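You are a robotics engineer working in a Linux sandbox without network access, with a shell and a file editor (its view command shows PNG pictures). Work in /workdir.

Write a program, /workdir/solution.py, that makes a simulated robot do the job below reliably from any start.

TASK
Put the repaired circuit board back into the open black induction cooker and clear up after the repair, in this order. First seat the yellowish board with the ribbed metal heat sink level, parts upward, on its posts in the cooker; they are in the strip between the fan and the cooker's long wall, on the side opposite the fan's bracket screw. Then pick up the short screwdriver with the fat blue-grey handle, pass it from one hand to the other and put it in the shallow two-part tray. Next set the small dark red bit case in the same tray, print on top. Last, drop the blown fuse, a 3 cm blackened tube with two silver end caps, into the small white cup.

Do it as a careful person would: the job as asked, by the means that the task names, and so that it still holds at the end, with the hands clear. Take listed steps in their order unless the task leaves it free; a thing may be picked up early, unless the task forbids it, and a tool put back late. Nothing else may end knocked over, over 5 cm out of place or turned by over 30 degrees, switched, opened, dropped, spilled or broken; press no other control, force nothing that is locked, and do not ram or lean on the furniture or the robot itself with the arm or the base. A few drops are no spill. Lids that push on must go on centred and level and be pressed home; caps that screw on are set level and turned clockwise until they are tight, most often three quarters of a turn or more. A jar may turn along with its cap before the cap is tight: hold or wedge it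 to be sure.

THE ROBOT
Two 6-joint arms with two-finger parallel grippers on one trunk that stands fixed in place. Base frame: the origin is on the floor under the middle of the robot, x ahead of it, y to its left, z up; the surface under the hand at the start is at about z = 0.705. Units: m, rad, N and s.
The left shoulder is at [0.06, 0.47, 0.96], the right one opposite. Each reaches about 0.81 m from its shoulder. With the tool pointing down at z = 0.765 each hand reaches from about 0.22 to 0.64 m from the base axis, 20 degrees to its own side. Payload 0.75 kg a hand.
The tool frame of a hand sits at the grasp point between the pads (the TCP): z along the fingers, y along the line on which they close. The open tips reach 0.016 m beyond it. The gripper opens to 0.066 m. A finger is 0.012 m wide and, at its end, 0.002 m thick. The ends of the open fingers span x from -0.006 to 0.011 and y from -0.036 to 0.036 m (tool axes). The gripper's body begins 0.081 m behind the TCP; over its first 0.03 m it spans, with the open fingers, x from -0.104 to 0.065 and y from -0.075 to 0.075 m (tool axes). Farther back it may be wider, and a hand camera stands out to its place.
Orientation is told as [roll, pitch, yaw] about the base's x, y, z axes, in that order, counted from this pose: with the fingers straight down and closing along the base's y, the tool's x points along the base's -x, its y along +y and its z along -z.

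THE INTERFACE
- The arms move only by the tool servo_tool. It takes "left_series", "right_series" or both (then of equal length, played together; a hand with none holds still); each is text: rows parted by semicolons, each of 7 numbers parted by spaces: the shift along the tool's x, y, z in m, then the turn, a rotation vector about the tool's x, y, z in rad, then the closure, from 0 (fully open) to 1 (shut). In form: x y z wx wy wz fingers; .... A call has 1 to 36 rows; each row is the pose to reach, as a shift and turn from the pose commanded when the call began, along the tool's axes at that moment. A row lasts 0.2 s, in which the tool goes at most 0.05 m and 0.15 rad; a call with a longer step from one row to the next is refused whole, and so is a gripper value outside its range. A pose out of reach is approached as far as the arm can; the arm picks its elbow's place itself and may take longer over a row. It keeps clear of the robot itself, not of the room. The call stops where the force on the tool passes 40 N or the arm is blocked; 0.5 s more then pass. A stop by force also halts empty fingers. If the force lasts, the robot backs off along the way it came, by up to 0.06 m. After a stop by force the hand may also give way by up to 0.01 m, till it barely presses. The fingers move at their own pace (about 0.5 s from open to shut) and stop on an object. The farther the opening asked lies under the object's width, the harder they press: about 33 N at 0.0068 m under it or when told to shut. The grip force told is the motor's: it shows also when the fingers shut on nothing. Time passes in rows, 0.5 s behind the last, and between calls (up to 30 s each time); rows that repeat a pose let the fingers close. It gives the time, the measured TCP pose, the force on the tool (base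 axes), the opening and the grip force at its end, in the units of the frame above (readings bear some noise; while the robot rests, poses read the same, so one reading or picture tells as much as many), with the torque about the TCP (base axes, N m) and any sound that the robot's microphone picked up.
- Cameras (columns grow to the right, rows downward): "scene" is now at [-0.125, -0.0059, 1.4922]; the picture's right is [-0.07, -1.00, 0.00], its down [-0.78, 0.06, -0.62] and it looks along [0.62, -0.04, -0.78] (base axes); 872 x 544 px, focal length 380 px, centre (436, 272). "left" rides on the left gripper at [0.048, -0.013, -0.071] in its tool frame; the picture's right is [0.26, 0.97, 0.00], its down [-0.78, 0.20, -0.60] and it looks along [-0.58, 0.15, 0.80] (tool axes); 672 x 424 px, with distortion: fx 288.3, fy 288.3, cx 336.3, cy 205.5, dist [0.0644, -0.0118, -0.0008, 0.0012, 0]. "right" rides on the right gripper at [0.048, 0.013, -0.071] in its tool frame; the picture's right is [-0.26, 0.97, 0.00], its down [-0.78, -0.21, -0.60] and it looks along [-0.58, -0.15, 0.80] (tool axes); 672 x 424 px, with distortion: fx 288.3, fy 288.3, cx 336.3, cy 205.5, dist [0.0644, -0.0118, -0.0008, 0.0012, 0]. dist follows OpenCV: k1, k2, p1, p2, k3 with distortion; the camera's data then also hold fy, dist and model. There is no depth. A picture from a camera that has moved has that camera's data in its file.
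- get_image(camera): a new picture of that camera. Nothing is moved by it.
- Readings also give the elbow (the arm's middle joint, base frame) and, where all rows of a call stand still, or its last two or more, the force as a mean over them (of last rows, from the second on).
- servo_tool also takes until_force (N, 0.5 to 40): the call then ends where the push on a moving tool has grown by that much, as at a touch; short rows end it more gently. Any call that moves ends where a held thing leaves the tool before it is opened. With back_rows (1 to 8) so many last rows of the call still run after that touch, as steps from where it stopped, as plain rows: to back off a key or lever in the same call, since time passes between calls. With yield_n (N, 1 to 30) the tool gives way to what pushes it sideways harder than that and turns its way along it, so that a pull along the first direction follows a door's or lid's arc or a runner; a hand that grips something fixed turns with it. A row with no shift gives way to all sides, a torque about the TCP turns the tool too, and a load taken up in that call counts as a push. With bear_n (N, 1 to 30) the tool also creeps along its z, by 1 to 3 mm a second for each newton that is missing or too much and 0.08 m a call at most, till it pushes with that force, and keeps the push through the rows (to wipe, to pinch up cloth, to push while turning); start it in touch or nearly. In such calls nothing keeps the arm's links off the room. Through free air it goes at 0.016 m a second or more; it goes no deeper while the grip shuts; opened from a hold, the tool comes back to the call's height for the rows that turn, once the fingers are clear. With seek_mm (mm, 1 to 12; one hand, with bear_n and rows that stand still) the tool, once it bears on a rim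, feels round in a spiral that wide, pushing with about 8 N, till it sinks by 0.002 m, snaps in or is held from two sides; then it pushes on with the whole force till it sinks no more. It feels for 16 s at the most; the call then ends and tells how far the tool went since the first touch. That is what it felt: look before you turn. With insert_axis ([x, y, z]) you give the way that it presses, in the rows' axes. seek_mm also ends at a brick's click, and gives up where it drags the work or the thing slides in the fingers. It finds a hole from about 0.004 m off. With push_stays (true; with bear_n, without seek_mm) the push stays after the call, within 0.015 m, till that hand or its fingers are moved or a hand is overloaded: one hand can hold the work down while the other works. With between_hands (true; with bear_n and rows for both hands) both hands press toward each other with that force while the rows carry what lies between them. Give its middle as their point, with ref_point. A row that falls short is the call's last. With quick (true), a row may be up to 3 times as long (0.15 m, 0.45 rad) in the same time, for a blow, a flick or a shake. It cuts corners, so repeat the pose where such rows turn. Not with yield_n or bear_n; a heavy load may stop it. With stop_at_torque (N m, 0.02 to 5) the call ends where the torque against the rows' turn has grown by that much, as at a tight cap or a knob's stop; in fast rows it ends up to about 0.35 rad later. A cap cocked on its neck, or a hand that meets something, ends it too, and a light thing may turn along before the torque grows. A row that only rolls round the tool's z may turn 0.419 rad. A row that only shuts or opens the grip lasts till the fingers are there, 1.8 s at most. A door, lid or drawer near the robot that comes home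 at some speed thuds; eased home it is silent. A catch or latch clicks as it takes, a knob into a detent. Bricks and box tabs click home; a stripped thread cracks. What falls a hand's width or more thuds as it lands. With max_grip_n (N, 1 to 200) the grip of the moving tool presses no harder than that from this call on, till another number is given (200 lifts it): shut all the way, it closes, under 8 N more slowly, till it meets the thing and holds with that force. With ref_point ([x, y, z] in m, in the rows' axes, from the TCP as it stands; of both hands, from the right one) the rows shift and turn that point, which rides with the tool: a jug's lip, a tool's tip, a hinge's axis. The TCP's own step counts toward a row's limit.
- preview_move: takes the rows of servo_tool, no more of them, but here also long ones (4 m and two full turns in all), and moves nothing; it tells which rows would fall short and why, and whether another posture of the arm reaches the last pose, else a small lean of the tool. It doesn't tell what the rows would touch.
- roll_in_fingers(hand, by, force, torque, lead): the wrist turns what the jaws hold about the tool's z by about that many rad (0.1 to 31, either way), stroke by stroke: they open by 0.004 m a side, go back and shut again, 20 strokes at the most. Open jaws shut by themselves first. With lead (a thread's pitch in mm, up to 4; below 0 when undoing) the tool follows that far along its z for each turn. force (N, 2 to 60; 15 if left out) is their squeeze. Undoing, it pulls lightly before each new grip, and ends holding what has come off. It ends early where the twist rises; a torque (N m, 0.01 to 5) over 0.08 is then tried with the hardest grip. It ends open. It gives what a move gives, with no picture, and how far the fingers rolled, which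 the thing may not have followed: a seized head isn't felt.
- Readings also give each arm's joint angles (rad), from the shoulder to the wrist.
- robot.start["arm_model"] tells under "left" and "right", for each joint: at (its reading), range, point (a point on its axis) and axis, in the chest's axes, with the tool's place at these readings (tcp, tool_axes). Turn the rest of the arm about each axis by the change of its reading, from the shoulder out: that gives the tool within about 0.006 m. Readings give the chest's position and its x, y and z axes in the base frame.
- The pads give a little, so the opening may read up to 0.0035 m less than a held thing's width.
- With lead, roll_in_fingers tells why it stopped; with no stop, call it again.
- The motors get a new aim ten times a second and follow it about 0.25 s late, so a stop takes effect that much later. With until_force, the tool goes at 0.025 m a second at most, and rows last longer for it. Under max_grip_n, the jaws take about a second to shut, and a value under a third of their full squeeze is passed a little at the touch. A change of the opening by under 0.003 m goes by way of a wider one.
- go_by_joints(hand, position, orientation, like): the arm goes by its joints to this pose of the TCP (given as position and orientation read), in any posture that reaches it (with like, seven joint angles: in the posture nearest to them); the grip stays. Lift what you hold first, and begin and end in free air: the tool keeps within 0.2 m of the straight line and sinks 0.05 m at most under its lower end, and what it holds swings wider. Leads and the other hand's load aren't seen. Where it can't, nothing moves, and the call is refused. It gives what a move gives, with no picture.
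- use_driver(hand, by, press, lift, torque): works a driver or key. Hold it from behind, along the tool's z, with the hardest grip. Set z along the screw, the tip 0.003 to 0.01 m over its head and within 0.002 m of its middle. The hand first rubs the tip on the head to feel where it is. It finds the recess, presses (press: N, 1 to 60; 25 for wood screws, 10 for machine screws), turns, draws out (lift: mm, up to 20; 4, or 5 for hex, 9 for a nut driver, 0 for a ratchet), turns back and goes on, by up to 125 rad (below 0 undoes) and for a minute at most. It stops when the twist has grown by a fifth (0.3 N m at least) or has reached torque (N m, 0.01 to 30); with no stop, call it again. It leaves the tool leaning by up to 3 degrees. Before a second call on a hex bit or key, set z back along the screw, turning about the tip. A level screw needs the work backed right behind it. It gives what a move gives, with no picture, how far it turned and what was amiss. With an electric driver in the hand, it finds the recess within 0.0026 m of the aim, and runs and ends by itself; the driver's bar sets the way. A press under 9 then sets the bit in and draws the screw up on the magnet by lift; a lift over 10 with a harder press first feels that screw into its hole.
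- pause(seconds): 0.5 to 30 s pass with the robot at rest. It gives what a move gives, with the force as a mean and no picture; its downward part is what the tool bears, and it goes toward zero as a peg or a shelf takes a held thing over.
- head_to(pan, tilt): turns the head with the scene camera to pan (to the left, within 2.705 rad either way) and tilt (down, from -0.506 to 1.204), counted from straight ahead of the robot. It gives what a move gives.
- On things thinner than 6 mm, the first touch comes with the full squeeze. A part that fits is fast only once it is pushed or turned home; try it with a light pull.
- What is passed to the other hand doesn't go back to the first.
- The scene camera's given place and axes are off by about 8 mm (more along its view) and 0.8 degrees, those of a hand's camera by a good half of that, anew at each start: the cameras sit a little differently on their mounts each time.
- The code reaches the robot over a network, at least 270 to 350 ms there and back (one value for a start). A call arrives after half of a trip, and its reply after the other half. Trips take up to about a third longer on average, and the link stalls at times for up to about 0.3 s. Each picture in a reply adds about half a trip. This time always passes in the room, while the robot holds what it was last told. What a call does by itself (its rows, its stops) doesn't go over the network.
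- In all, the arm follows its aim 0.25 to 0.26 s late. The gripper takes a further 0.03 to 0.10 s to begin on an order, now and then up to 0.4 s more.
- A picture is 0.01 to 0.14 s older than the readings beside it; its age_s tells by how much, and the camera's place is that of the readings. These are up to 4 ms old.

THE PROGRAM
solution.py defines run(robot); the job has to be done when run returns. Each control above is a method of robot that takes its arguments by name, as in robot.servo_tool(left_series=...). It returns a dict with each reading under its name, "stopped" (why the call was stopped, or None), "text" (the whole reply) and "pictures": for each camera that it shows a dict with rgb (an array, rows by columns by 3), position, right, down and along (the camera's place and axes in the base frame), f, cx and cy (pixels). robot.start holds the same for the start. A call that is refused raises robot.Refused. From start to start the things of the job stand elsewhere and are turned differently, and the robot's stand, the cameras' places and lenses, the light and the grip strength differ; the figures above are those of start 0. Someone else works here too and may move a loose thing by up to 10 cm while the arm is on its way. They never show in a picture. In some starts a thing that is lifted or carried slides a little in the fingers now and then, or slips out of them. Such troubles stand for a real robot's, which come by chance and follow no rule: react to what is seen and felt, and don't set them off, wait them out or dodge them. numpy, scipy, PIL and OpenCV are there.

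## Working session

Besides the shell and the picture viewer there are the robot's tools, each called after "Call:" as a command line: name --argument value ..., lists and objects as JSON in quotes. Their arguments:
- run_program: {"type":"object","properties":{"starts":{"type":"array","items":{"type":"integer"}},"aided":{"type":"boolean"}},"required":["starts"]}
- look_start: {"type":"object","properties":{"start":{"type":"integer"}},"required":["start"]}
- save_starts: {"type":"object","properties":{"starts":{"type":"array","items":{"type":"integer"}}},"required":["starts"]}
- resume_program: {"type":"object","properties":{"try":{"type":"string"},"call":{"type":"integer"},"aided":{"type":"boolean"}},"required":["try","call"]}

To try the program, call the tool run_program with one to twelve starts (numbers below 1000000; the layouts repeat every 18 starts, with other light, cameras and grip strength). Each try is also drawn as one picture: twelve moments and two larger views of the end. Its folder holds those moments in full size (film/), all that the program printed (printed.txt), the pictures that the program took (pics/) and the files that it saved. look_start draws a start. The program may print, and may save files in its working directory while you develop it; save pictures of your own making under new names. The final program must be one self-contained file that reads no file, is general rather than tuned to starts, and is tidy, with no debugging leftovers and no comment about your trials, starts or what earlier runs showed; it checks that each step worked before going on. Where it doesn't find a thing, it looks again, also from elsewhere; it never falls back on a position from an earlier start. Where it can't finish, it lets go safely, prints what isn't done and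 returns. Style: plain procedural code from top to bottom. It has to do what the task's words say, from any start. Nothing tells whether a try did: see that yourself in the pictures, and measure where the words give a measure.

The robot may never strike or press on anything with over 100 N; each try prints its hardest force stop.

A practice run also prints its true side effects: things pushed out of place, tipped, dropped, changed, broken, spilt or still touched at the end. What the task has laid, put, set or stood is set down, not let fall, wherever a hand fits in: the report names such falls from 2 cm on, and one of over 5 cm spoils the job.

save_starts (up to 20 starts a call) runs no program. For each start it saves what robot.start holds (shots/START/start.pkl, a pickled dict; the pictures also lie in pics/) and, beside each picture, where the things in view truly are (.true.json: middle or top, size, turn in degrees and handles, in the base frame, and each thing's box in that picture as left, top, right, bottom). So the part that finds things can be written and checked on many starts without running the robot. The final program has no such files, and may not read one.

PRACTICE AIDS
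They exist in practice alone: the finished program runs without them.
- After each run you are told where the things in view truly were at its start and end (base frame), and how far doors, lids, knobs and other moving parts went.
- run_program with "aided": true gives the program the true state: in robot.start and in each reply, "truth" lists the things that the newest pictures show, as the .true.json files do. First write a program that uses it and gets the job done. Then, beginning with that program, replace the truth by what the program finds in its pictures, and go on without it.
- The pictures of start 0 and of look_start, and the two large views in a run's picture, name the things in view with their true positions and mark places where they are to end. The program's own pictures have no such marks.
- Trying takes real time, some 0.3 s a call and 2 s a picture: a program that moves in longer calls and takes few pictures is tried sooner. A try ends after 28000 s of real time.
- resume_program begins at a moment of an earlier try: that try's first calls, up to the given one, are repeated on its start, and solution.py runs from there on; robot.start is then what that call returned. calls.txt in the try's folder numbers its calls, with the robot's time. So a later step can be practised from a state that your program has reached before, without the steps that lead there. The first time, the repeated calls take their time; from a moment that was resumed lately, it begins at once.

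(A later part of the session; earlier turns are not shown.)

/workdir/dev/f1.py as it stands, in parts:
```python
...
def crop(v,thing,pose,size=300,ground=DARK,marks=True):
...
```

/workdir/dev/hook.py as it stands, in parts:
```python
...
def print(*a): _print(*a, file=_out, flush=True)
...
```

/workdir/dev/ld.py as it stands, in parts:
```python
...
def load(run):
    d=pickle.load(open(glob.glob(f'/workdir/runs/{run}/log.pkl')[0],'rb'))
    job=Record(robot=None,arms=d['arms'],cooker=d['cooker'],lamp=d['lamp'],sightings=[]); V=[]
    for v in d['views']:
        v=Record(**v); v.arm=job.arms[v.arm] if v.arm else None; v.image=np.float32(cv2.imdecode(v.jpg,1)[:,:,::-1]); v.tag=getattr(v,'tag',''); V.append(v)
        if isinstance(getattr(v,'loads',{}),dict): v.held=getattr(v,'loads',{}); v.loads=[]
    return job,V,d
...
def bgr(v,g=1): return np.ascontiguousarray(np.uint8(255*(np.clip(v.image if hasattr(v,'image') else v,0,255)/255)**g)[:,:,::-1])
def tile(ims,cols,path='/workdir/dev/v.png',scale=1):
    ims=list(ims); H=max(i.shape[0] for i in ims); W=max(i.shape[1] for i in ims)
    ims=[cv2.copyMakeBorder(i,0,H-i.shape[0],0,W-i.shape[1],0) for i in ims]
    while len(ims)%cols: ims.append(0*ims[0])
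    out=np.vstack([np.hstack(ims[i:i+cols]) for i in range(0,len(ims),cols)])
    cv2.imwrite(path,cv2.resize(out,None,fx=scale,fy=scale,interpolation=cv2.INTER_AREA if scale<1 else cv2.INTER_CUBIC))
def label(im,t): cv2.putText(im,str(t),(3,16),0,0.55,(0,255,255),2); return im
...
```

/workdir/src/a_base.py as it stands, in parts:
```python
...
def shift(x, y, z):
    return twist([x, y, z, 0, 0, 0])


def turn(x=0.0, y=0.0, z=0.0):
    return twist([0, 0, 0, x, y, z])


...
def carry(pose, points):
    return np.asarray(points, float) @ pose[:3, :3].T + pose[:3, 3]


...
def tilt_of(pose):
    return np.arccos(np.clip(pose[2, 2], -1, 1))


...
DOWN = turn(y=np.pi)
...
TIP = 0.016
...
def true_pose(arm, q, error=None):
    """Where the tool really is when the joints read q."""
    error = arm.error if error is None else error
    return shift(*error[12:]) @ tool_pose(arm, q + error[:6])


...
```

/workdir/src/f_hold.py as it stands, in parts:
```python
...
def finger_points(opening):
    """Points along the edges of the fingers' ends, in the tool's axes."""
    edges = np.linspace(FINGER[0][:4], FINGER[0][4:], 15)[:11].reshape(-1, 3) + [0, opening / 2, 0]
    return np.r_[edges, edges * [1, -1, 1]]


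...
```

```bash
cd /workdir; for s in 108 114 125 116; do echo "#### $s"; grep -v "fit \|place\|held . board\|held . screwdriver v3[1-9]" runs/012_start$s/dev.txt | sed 's/true-mine (tool)//; s/stopped in row.*after the//' | cut -c1-120 | head -52; done; grep "fit tray" runs/012_start119/dev.txt | sed -n 8,16p
```

```text
#### 108
== seat_board v15 179s cpu 30
 hold r board v19 open 26.6
== stow_screwdriver v25 311s cpu 56
 hold l screwdriver v31 open 16.9
 hold r screwdriver v37 open 19.0
  held r screwdriver v40  3.5 -0.9 -0.5 yaw 149/150 tilt 124/13
== stow_case v44 585s cpu 109
 hold r bit case v50 open 28.8
  held r bit case v50  0.7 -1.0 -3.4 yaw -19/-18 tilt 0/0
  held r bit case v51  -0.2 0.6 -3.4 yaw -20/-20 tilt 1/1
  held r bit case v52  1.4 -0.7 -4.1 yaw 5/5 tilt 14/14
  held r bit case v53  4.3 -1.5 -3.4 yaw 74/74 tilt 14/14
  held r bit case v54  0.8 -1.4 -3.5 yaw 5/6 tilt 14/14
  held r bit case v55  4.0 -1.7 -3.9 yaw 74/74 tilt 14/14
  held r bit case v56  3.6 0.1 -4.5 yaw 91/91 tilt 15/15
  held r bit case v57  3.3 -1.1 -4.2 yaw 40/40 tilt 2/2
  held r bit case v58  4.2 -1.2 -4.5 yaw 40/40 tilt 2/2
  held r bit case v59  4.3 -0.6 -3.9 yaw 56/57 tilt 3/3
  held r bit case v60  4.8 -1.1 -4.6 yaw 40/41 tilt 9/9
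  held r bit case v61  4.8 0.3 -4.4 yaw 91/92 tilt 12/12
  held r bit case v62  2.5 -2.0 -4.3 yaw 5/6 tilt 14/14
  held r bit case v63  4.8 -1.5 -4.5 yaw 74/74 tilt 14/14
  held r bit case v64  3.2 -0.8 -4.4 yaw 24/25 tilt 14/14
  held r bit case v65  5.9 -1.2 -3.4 yaw 73/74 tilt 14/13
  held r bit case v66  3.6 -0.7 -4.8 yaw 73/74 tilt 14/14
  held r bit case v67  4.8 -1.9 -4.6 yaw 45/46 tilt 13/13
  held r bit case v68  1.3 -0.0 -4.2 yaw -24/-23 tilt 5/5
  held r bit case v69  1.4 -0.7 -3.8 yaw -20/-19 tilt 1/1
  held r bit case v70  0.9 -0.5 -3.2 yaw -21/-21 tilt 1/1
  held r bit case v71  0.7 0.0 -3.5 yaw -21/-21 tilt 0/0
== bin_fuse v75 1119s cpu 233
Starting the step again: the fuse is no longer where it was.
 hold l fuse v87 open 0.0
Starting the step again: the left hand missed the fuse.
  MOVED blackened fuse v86-87 [-0.006  0.006 -0.001] yaw -1 tilt 48
 hold l fuse v93 open 0.0
Starting the step again: the left hand missed the fuse.
 hold l fuse v99 open 0.0
Starting the step again: the left hand missed the fuse.
 hold l fuse v105 open 4.4
  held l fuse v105  -0.8 -0.8 0.8 yaw -85/-85 tilt 133/20
  held l fuse v106  -0.3 -1.0 1.0 yaw -84/-85 tilt 133/19
  held l fuse v107  0.3 0.2 0.7 yaw -34/-33 tilt 126/15
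  MOVED relay v106-107 [ 0.419 -0.219  0.051] yaw 16 tilt 0
  SOUND t866 heard: pop
stop: v108   [-0.42  1.12  0.7  -0.21  1.22  0.24]
  held l fuse v108  0.1 0.1 -0.0 yaw -35/-35 tilt 127/17
  SOUND t880 heard: snap
  MOVED film capacitor v99-109 [ 0.023 -0.004 -0.001] yaw 127 tilt 27
  MOVED film capacitor v109-111 [-0.023  0.004  0.001] yaw -127 tilt 0
  MOVED bridge rectifier v4-111 [ 0.453 -0.235  0.067] yaw 71 tilt 0
  MOVED relay v112-113 [-0.419  0.219 -0.051] yaw -16 tilt 0
#### 114
== seat_board v15 149s cpu 31
 hold r board v19 open 26.8
== stow_screwdriver v25 295s cpu 57
 hold l screwdriver v31 open 17.1
 hold r screwdriver v37 open 20.1
  held r screwdriver v40  -2.6 -0.7 -0.4 yaw 30/30 tilt 140/9
== stow_case v44 573s cpu 112
 hold r bit case v50 open 28.7
  held r bit case v50  4.0 -0.3 -5.7 yaw 64/64 tilt 0/0
  held r bit case v51  2.6 -0.9 -5.5 yaw -10/-10 tilt 1/1
  held r bit case v52  2.3 -1.3 -4.9 yaw -10/-10 tilt 1/1
  held r bit case v53  2.0 -0.6 -5.1 yaw -10/-10 tilt 1/1
== bin_fuse v57 768s cpu 150
 hold l fuse v63 open 5.1
  held l fuse v63  1.4 -1.4 -0.1 yaw -90/90 tilt 16/14
  held l fuse v64  1.6 -0.6 -0.9 yaw -90/89 tilt 16/14
  held l fuse v65  1.2 0.8 -0.3 yaw -34/145 tilt 28/30
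  MOVED long bolt v58-65 [ 0.015 -0.028  0.017] yaw -331 tilt 3
Starting the step again: the cup is no longer where it was.
  held l fuse v66  1.6 -0.5 -0.8 yaw -62/117 tilt 12/13
  held l fuse v67  1.7 -0.3 -0.5 yaw -90/89 tilt 10/9
  held l fuse v68  1.4 0.7 0.0 yaw 5/-175 tilt 9/9
  held l fuse v69  1.5 -0.6 -0.5 yaw -57/123 tilt 5/5
  held l fuse v70  0.5 0.9 -0.4 yaw 5/-175 tilt 9/9
  held l fuse v71  1.3 -0.2 -0.3 yaw -74/106 tilt 3/2
  held l fuse v72  -0.2 0.9 -0.5 yaw -11/168 tilt 10/12
  held l fuse v73  1.3 -0.9 -0.5 yaw -74/106 tilt 3/3
  held l fuse v74  0.6 -0.3 -0.8 yaw -28/151 tilt 3/4
  held l fuse v75  0.0 -0.2 -0.3 yaw -74/106 tilt 3/2
  held l fuse v76  76.3 -49.9 58.9 yaw -78/165 tilt 0/4
  held l fuse v77  67.4 -50.1 39.0 yaw -78/174 tilt 0/4
 hold l fuse v78 open 0.3
Starting the step again: the fuse slipped out of the left hand.
  MOVED long bolt v66-78 [-0.003  0.045 -0.017] yaw 144 tilt 22
  MOVED long bolt v78-79 [-0.012 -0.017  0.   ] yaw 187 tilt 82
  MOVED long bolt v79-85 [ 0.015 -0.028  0.017] yaw -331 tilt 3
stop: v93  [-0.33  0.99  0.75 -0.    1.37  0.53]
  MOVED timer switch v92-93 [ 0.039 -0.02   0.   ] yaw 18 tilt 0
  MOVED needle multimeter dial v92-93 [ 0.041 -0.03  -0.004] yaw 0 tilt None
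  MOVED needle multimeter v92-93 [ 0.03  -0.018 -0.002] yaw 28 tilt 12
  MOVED cooker circuit board v93-94 [-0.004 -0.008  0.   ] yaw 0 tilt 0
  MOVED digital multimeter v93-94 [ 0.054 -0.025 -0.015] yaw 62 tilt 175
  MOVED digital multimeter dial v93-94 [ 0.057 -0.004 -0.033] yaw 0 tilt None
  MOVED induction cooker base v89-94 [-0.003 -0.007  0.   ] yaw 0 tilt 0
  MOVED cooker plug v93-95 [0.001 0.01  0.   ] yaw 6 tilt 112
  MOVED green plastic lid v92-95 [0.004 0.015 0.   ] yaw 10 tilt 0
  MOVED fan bracket screw v89-96 [-0.005 -0.006  0.   ] yaw 0 tilt 0
  MOVED cooker fan rotor v89-96 [-0.005 -0.008  0.   ] yaw 0 tilt None
  MOVED black-tipped tester probe v89-96 [ 0.    -0.004  0.   ] yaw -1 tilt 1
  MOVED flat steel bar v89-96 [ 0.    -0.004  0.   ] yaw 0 tilt 0
Traceback (most recent call last):
  File "solution.py", line 1325, in run
#### 125
== seat_board v15 187s cpu 31
 hold l board v19 open 26.8
== stow_screwdriver v25 330s cpu 60
 hold l screwdriver v31 open 17.0
 hold r screwdriver v37 open 19.5
  held r screwdriver v40  1.4 0.3 2.3 yaw 10/8 tilt 124/8
== stow_case v44 617s cpu 114
 hold r bit case v50 open 29.2
  held r bit case v50  1.0 1.5 -4.6 yaw -101/78 tilt 2/2
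  held r bit case v51  1.1 0.2 -4.5 yaw -32/147 tilt 1/1
  held r bit case v52  1.3 -0.1 -4.4 yaw -31/148 tilt 0/1
  held r bit case v53  1.9 0.3 -4.3 yaw -32/147 tilt 1/1
== bin_fuse v57 799s cpu 153
  MOVED bridge rectifier v0-58 [ 0.454 -0.235  0.067] yaw 71 tilt 0
Starting the step again: the fuse is no longer where it was.
Starting the step again: the fuse is no longer where it was.
 hold l fuse v74 open 0.0
Starting the step again: the left hand missed the fuse.
  MOVED blackened fuse v73-76 [-0.016 -0.017 -0.004] yaw 43 tilt 90
 hold l fuse v80 open 4.7
  held l fuse v80  -2.2 -0.5 -0.9 yaw -52/-53 tilt 90/11
  held l fuse v81  -2.7 -1.0 -1.1 yaw -52/-53 tilt 90/11
  held l fuse v82  -1.3 0.0 -2.4 yaw -33/-34 tilt 87/23
  SOUND t662 heard: pop
  held l fuse v83  -1.4 -0.8 -2.2 yaw -34/-35 tilt 89/23
  SOUND t669 heard: snap
  MOVED parts washing cup v83-84 [-0.01   0.002  0.054] yaw 0 tilt 8
  MOVED blackened fuse v84-85 [0.023 0.002 0.026] yaw -119 tilt 97
  MOVED parts washing cup v84-85 [ 0.009 -0.004  0.024] yaw 236 tilt 24
  MOVED blackened fuse v85-86 [-0.015  0.029  0.001] yaw 80 tilt 101
  MOVED parts washing cup v85-86 [-0.005  0.029  0.003] yaw -276 tilt 12
  MOVED blackened fuse v86-87 [-0.038 -0.02  -0.014] yaw 73 tilt 93
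  MOVED parts washing cup v86-87 [-0.034 -0.013 -0.014] yaw 74 tilt 4
  MOVED blackened fuse v87-88 [-0.364  0.093  0.16 ] yaw 0 tilt 91
  MOVED parts washing cup v87-88 [-0.362  0.094  0.16 ] yaw 0 tilt 4
1250s cpu 228
#### 116
== seat_board v15 185s cpu 32
 hold l board v19 open 26.4
== stow_screwdriver v25 346s cpu 61
 hold l screwdriver v31 open 17.4
 hold r screwdriver v37 open 18.9
  held r screwdriver v40  -1.1 0.7 -0.7 yaw 19/18 tilt 131/1
== stow_case v44 617s cpu 117
 hold r bit case v50 open 29.0
  held r bit case v50  1.7 -0.4 0.9 yaw 17/18 tilt 1/2
  held r bit case v51  0.2 1.1 1.3 yaw -22/-21 tilt 0/1
  held r bit case v52  1.1 1.7 0.3 yaw -22/-22 tilt 0/1
  held r bit case v53  0.6 0.9 1.2 yaw -22/-22 tilt 1/2
== bin_fuse v57 814s cpu 156
  MOVED long bolt v57-58 [-0.015  0.028 -0.017] yaw 331 tilt 82
 hold l fuse v63 open 0.3
Starting the step again: the left hand missed the fuse.
  MOVED long bolt v58-63 [ 0.015 -0.028  0.017] yaw -331 tilt 3
  MOVED long bolt v63-64 [-0.015  0.028 -0.017] yaw 331 tilt 82
  MOVED blackened fuse v62-65 [-0.001  0.001  0.   ] yaw 32 tilt 45
 hold l fuse v69 open 4.5
  held l fuse v69  0.1 0.5 -1.9 yaw -62/-62 tilt 45/10
  held l fuse v70  0.7 0.5 -2.4 yaw -62/-62 tilt 45/9
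  held l fuse v71  -1.1 1.4 -2.4 yaw -16/-16 tilt 52/33
  MOVED long bolt v64-71 [ 0.015 -0.028  0.017] yaw -331 tilt 3
  held l fuse v72  2.4 1.0 -1.3 yaw -17/-17 tilt 51/33
  MOVED bridge rectifier v0-74 [ 0.453 -0.235  0.067] yaw 71 tilt 0
  MOVED long bolt v74-75 [-0.015  0.028 -0.017] yaw 331 tilt 82
  MOVED long bolt v75-76 [ 0.015 -0.028  0.017] yaw -331 tilt 3
1082s cpu 192
 fit tray [46, 47] 0.52 [-2.8 -0.7 1.2 -0 t0]
 fit tray [51] 0.23 [-1.4 15.9 0.3 -0 t0]
 fit tray [52] 0.44 0.40 [-77.8 10.9 3.7 -0 t0]
 fit tray [53] 0.10 [-78.2 33.9 4.3 -28 t0]
 fit tray [52, 53] 0.10 [-92.5 29.7 22.9 -17 t0]
 fit tray [0] 0.68 0.28 [-9.3 11.4 1.3 1 t0]
 fit tray [54] 0.44 0.40 [-78.0 10.9 3.4 -0 t0]
 fit tray [55] 0.10 [-76.9 32.8 4.0 -27 t0]
 fit tray [54, 55] 0.11 [-92.2 28.7 23.1 -15 t0]
```

```bash
cd /workdir; grep "fit fuse\|fit cup\|hold l fuse" runs/012_start108/dev.txt | cut -c1-70 | head -32; cat > dev/s3.py <<'E'
exec(open('/workdir/dev/ld.py').read())
# usage: s3.py cols crop(x0,y0,x1,y1) scale run:idx,idx ...
cols=int(sys.argv[1]); x0,y0,x1,y1=eval(sys.argv[2]); sc=float(sys.argv[3]); ims=[]
for a in sys.argv[4:]:
    r,idx=a.split(':'); job,V,d=load(r)
    ims+=[label(cv2.resize(bgr(V[k],0.8)[y0:y1,x0:x1],None,fx=sc,fy=sc,interpolation=cv2.INTER_CUBIC if sc>1 else cv2.INTER_AREA),'%s %d'%(r.split('start')[1],k)) for k in eval(idx+',') if k<len(V)]
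tile(ims,cols)
E
python dev/s3.py 5 "(200,0,480,260)" 1.15 012_start108:79,80,85,86,91,92,98,104,105,106 012_start108:107,108,109 012_start125:83,84
```

```text
 fit cup [0] 0.53 0.28 [7.7 -8.4 -1.0 0 t0]
 fit cup [75] 0.53 [-1.3 -1.3 3.7 0 t0]
 fit cup [76] 0.55 [-1.0 0.6 4.2 -0 t0]
 fit cup [75, 76] 0.51 [-1.0 -0.9 2.5 0 t0]
 fit fuse [77] 0.64 0.36 [1.6 -0.8 -2.1 -2 t17]
 fit fuse [78] 0.64 [0.4 -0.9 -2.4 -1 t17]
 fit fuse [77, 78] 0.68 [0.2 -0.6 -2.4 -1 t17]
 fit fuse [79] 0.42 [4.1 0.5 -2.1 17 t17]
 fit fuse [80] 0.28 [6.6 2.2 -1.5 37 t17]
 fit cup [81] 0.53 [-1.7 -1.0 4.0 0 t0]
 fit cup [82] 0.55 [-1.2 0.5 4.4 0 t0]
 fit cup [81, 82] 0.51 [-1.2 -0.8 2.9 -0 t0]
 fit fuse [83] 0.71 [1.6 -0.5 -1.3 -5 t17]
 fit fuse [84] 0.62 [0.6 -0.7 -1.8 -1 t17]
 fit fuse [83, 84] 0.68 [0.8 -0.0 -0.4 -0 t17]
 fit fuse [85] 0.36 [4.5 0.0 -0.5 18 t17]
 fit fuse [86] 0.38 [7.4 2.2 -0.2 37 t17]
 hold l fuse v87 open 0.0
 fit cup [87] 0.53 0.08 [-1.6 -1.1 4.1 0 t0]
 fit cup [88] 0.54 [-1.0 0.5 4.3 0 t0]
 fit cup [87, 88] 0.50 [-1.1 -0.8 2.7 0 t0]
 fit fuse [89] 0.74 [0.1 -0.1 0.5 4 t48]
 fit fuse [90] 0.62 [1.4 0.4 2.1 -0 t48]
 fit fuse [89, 90] 0.62 [1.5 -0.3 0.9 1 t48]
 fit fuse [91] 0.62 [0.9 0.3 2.3 -2 t48]
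 fit fuse [92] 0.64 [0.3 1.0 3.4 -0 t48]
 hold l fuse v93 open 0.0
 fit cup [93] 0.52 0.09 [-1.6 -1.1 3.9 0 t0]
 fit cup [94] 0.55 [-1.1 0.8 4.5 0 t0]
 fit cup [93, 94] 0.50 [-1.1 -0.8 2.6 -0 t0]
 fit fuse [95] 0.69 [0.3 0.8 2.4 5 t91]
 fit fuse [96] 0.64 [1.0 1.4 3.5 -1 t91]
```

View /workdir/dev/v.png

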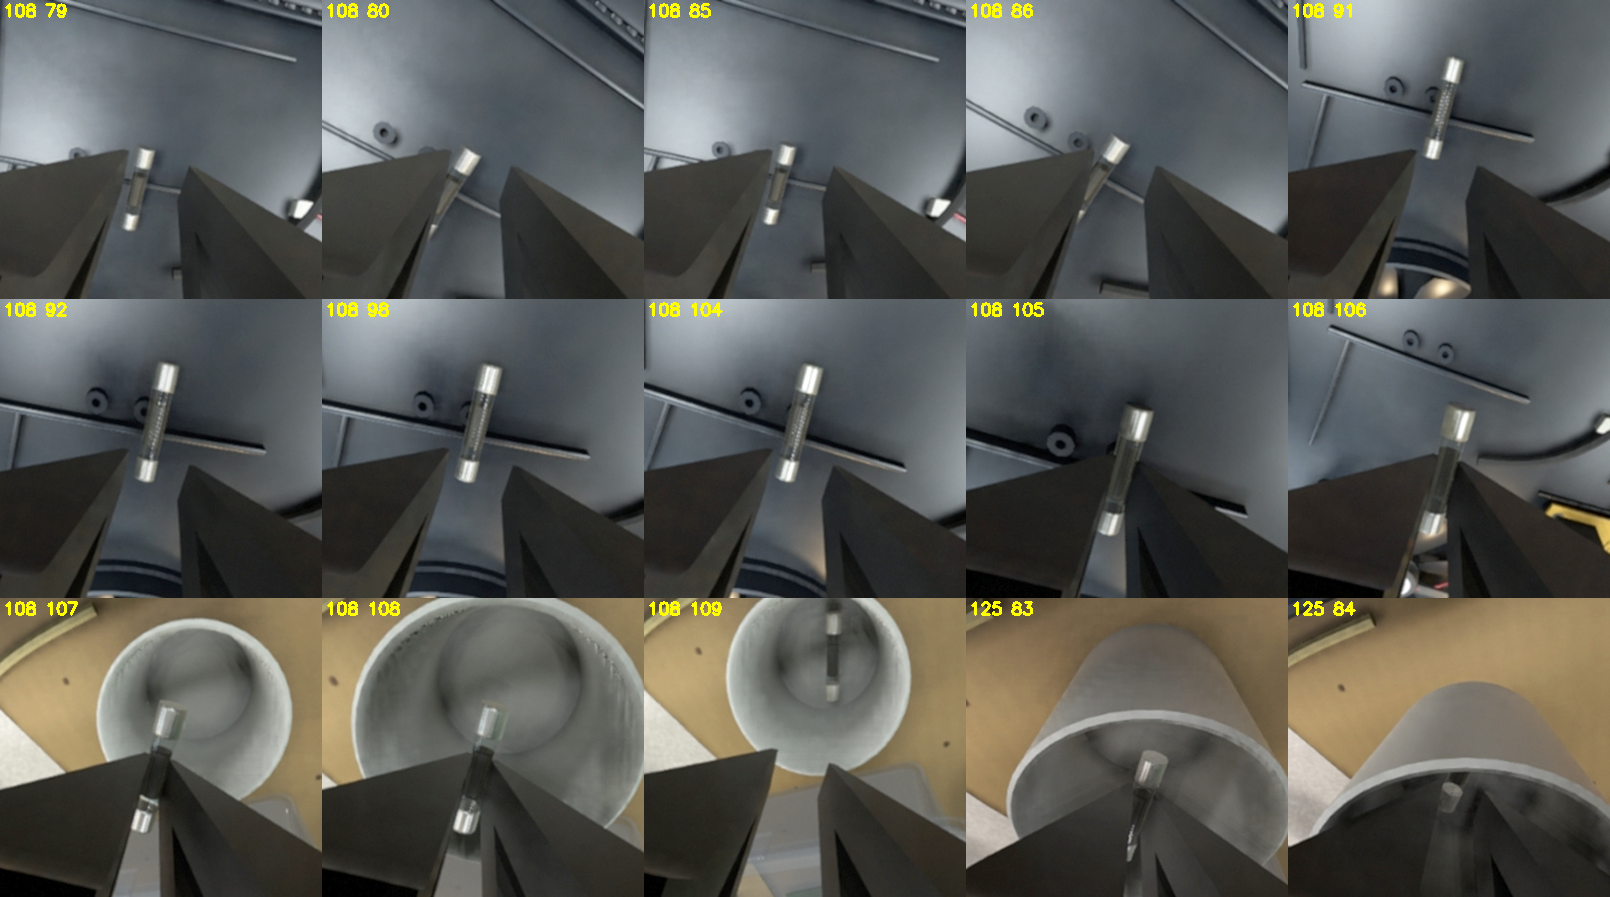

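```bash
cd /workdir; cat > dev/t21.py <<'E'
exec(open('/workdir/dev/ld.py').read())
def tp(job,d,v,n,dz=0):
    t=v.truth[n]; return v.cooker@inv(d['true'])@shift(*t['centre'])@turn(z=np.radians(t['yaw']))@shift(0,0,dz)
for r,k in (('012_start108',108),('012_start125',83),('012_start116',72)):
    job,V,d=load(r); v=V[k]; L=job.arms['left']; P=true_pose(L,v.state['left'][0],v.errors['left']); C=tp(job,d,v,'parts washing cup',0.025)[:3,3]
    pts=carry(P,finger_points(0.005))-C; low=pts[pts[:,2]<0.002]
    print(r,'tcp',(P[:3,3]-C)*1e3,'lean %.2f'%tilt_of(P@DOWN),'max r %.1f'%(1e3*norm(low[:,:2],axis=1).max()), 'tips z %.1f'%(pts[:,2].min()*1e3))
    for t,n,a,s in d['reads']:
        if k<=n<=k+1: q,f,tq,o,g=a['left']; print('   t%.0f v%d'%(t,n),(true_pose(L,q,v.errors['left'])[:3,3]-C)*1e3,'f',f,'open %.1f grip %.0f'%(o*1e3,g),'STOP' if s else '')
job,V,d=load('012_start108'); L=job.arms['left']
for k in (86,92,98,104):
    v=V[k]; F=tp(job,d,v,'blackened fuse')[:3,3]
    for t,n,a,s in [x for x in d['reads'] if x[1]==k+1][:6]:
        q,f,tq,o,g=a['left']; P=true_pose(L,q,v.errors['left']); 
        if o<0.012 : print(k,'fuse from tips (tool)',(carry(inv(P),F)-[0,0,TIP])*1e3,'open %.1f'%(o*1e3),f); break
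E
python dev/t21.py
```

```text
012_start108 tcp [ 8.16 -7.64  5.52] lean 0.16 max r 20.8 tips z -11.7
   t863 v108 [ 0.72 -6.59 28.6 ] f [-29.6, 13.3, 2.1] open 4.4 grip 18 
   t864 v108 [ 1.49 -6.23 25.46] f [32.7, -14.4, -4.0] open 4.4 grip 17 
   t866 v108 [ 7.26 -8.43  6.6 ] f [-28.4, 11.6, 17.4] open 4.4 grip 17 
   t868 v108 [ 7.81 -8.3   6.32] f [-10.8, 4.6, 21.7] open 4.4 grip 18 
   t869 v108 [ 9.17 -9.36  5.71] f [-1.7, -0.7, 26.3] open 4.4 grip 17 
   t871 v108 [ 9.15 -8.97  7.09] f [-7.4, 3.0, 2.4] open 4.4 grip 17 STOP
   t872 v108 [ 8.48 -8.03  5.72] f [17.9, -9.8, 22.7] open 4.4 grip 17 
   t874 v108 [ 8.16 -7.64  5.52] f [-11.3, 3.2, 25.8] open 4.4 grip 18 
   t876 v109 [ 7.73 -7.52  5.86] f [-13.0, 3.5, 25.3] open 12.3 grip 0 
   t878 v109 [-1.98 -2.46  9.62] f [25.8, -12.3, -4.5] open 12.3 grip 0 
   t880 v109 [ 0.48  0.68 14.03] f [-5.5, 2.3, -7.3] open 12.3 grip 0 
   t882 v109 [ 8.09 -1.77 29.65] f [27.2, -10.3, -5.9] open 12.3 grip 0 
   t883 v109 [ 6.04 -1.47 55.25] f [11.7, -4.4, -7.9] open 12.3 grip 0 
012_start125 tcp [ 6.55 -4.47 -1.62] lean 0.26 max r 19.0 tips z -19.0
   t658 v83 [ 4.88 -4.   31.68] f [3.2, -1.9, 5.3] open 4.7 grip 14 
   t660 v83 [ 6.99 -4.9  -0.63] f [-8.3, 2.9, 11.9] open 4.7 grip 14 
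   t662 v83 [ 7.8  -5.2  -0.82] f [-12.2, 5.4, 12.3] open 4.7 grip 14 
   t663 v83 [ 8.54 -4.57 -1.81] f [-15.3, 6.2, 13.2] open 4.7 grip 14 
   t664 v83 [ 8.14 -4.26 -2.32] f [9.3, -3.2, 15.9] open 4.7 grip 14 
   t665 v83 [ 7.63 -4.65 -2.31] f [5.3, -2.1, 17.3] open 4.7 grip 13 
   t666 v83 [ 6.55 -4.47 -1.62] f [-17.0, 8.9, 19.7] open 4.7 grip 13 
   t669 v84 [ -0.59  -4.98 -16.63] f [8.9, -2.4, 12.5] open 10.9 grip 0 
   t670 v84 [-16.63   2.9  -18.01] f [25.7, -8.9, -5.8] open 10.0 grip 0 
   t672 v84 [-12.2    0.85 -10.03] f [-0.7, -0.9, -9.3] open 11.3 grip 0 
   t674 v84 [-8.2   0.95  0.31] f [30.2, -11.5, -7.6] open 11.3 grip 0 
   t675 v84 [-8.21 -0.73  3.39] f [12.5, -4.8, -8.9] open 11.3 grip 0 
   t676 v84 [-7.59 -1.6  34.88] f [20.0, -8.3, -8.3] open 11.3 grip 0 
012_start116 tcp [ 5.2  -3.03 -4.36] lean 0.42 max r 19.1 tips z -22.1
   t588 v72 [ 7.4  -4.64 38.48] f [-19.5, 7.8, 4.8] open 4.5 grip 17 
   t589 v72 [ 2.2  -3.24 24.39] f [36.1, -13.1, -8.3] open 4.5 grip 17 
   t590 v72 [ 4.32 -4.31 33.76] f [-2.1, 0.5, -8.6] open 4.5 grip 17 
   t592 v72 [ 6.22 -5.41 39.41] f [10.0, -5.2, -5.7] open 4.5 grip 17 
   t593 v72 [ 3.99 -3.74 34.03] f [35.8, -14.4, -6.8] open 4.5 grip 16 
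   t594 v72 [ 7.23 -3.85 40.6 ] f [16.1, -6.9, -6.6] open 4.5 grip 17 
   t596 v72 [10.44 -4.05  6.27] f [-19.6, 7.6, 5.6] open 4.5 grip 16 
   t597 v72 [  1.38  -4.94 -10.25] f [7.2, -2.4, 1.2] open 4.5 grip 17 
   t599 v72 [ 6.31 -5.4   1.71] f [-29.4, 10.8, 3.1] open 4.5 grip 17 
   t600 v72 [ 4.09 -3.15 -6.46] f [13.4, -5.1, 0.9] open 4.5 grip 17 
   t601 v72 [ 7.1  -4.55  0.68] f [-26.5, 9.0, 3.8] open 4.5 grip 17 
   t602 v72 [ 5.2  -3.03 -4.36] f [14.2, -5.0, 0.9] open 4.5 grip 17 
   t605 v73 [ 4.2  -2.63 -6.05] f [1.8, -0.8, 1.5] open 12.4 grip 0 
   t607 v73 [-6.36  1.84 13.29] f [32.0, -13.7, -7.8] open 12.4 grip 0 
   t608 v73 [-5.44  2.62 44.21] f [16.5, -5.8, -6.3] open 12.4 grip 0 
86 fuse from tips (tool) [ 2.29 -7.58 -3.1 ] open 0.0 [-6.5, 5.9, 6.1]
92 fuse from tips (tool) [ 2.29 -0.75  0.94] open 0.0 [1.8, -1.3, 7.7]
104 fuse from tips (tool) [ 4.72 -1.71 -2.24] open 4.4 [-2.1, 2.6, 3.9]
```

```bash
cd /workdir; python dev/s3.py 3 "(0,0,672,424)" 0.8 012_start108:111,112,76 012_start119:51,52,53; ls runs/012_start108/film | head -20
```

```text
00_0s.png
01_19s.png
02_54s.png
03_119s.png
04_149s.png
05_200s.png
06_270s.png
07_343s.png
08_439s.png
09_631s.png
10_785s.png
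11_904s.png
```

View /workdir/dev/v.png

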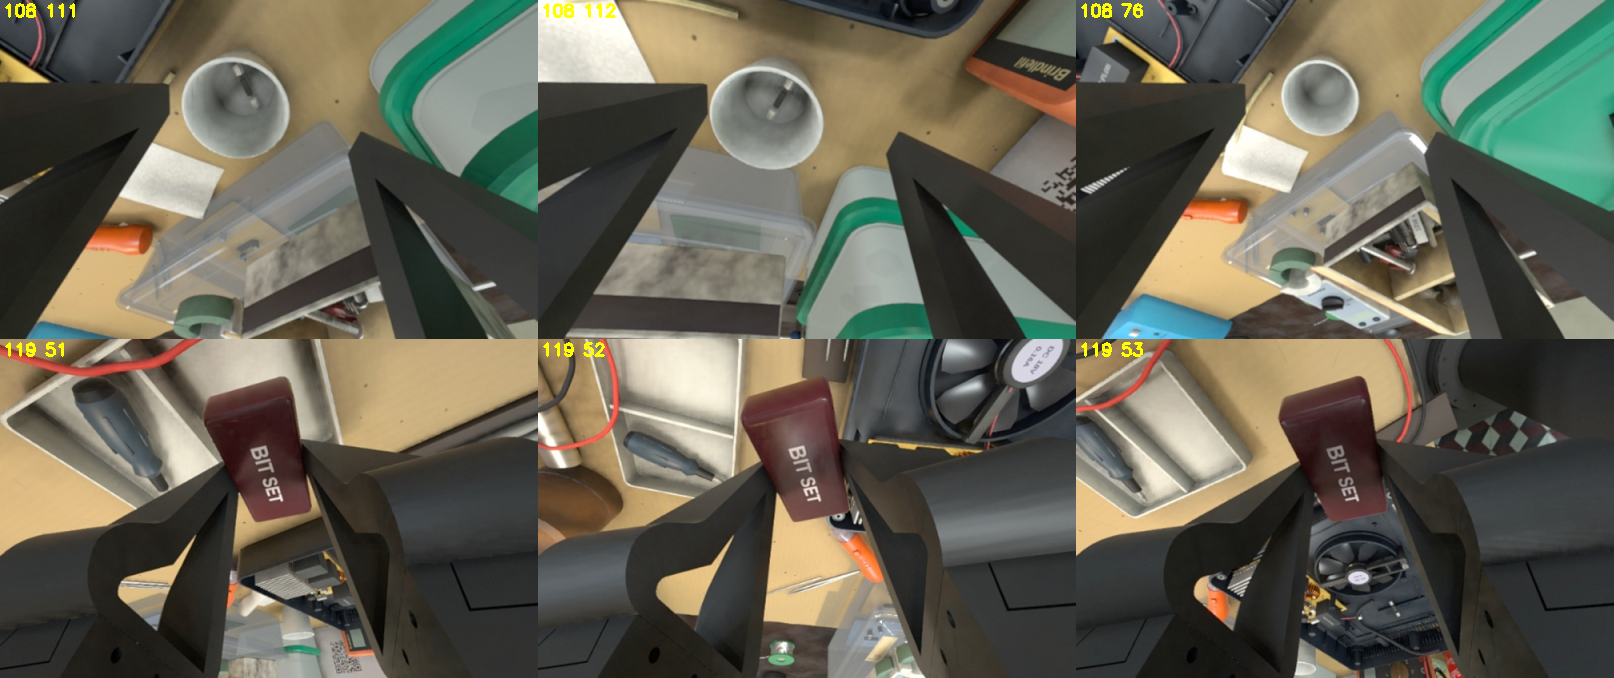

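```bash
cd /workdir; python dev/s3.py 4 "(130,0,530,300)" 1.0 012_start108:71,72,73,74 012_start119:29,30,31,32 012_start112:19,22 012_start114:65,54
```

```text
(no output)
```

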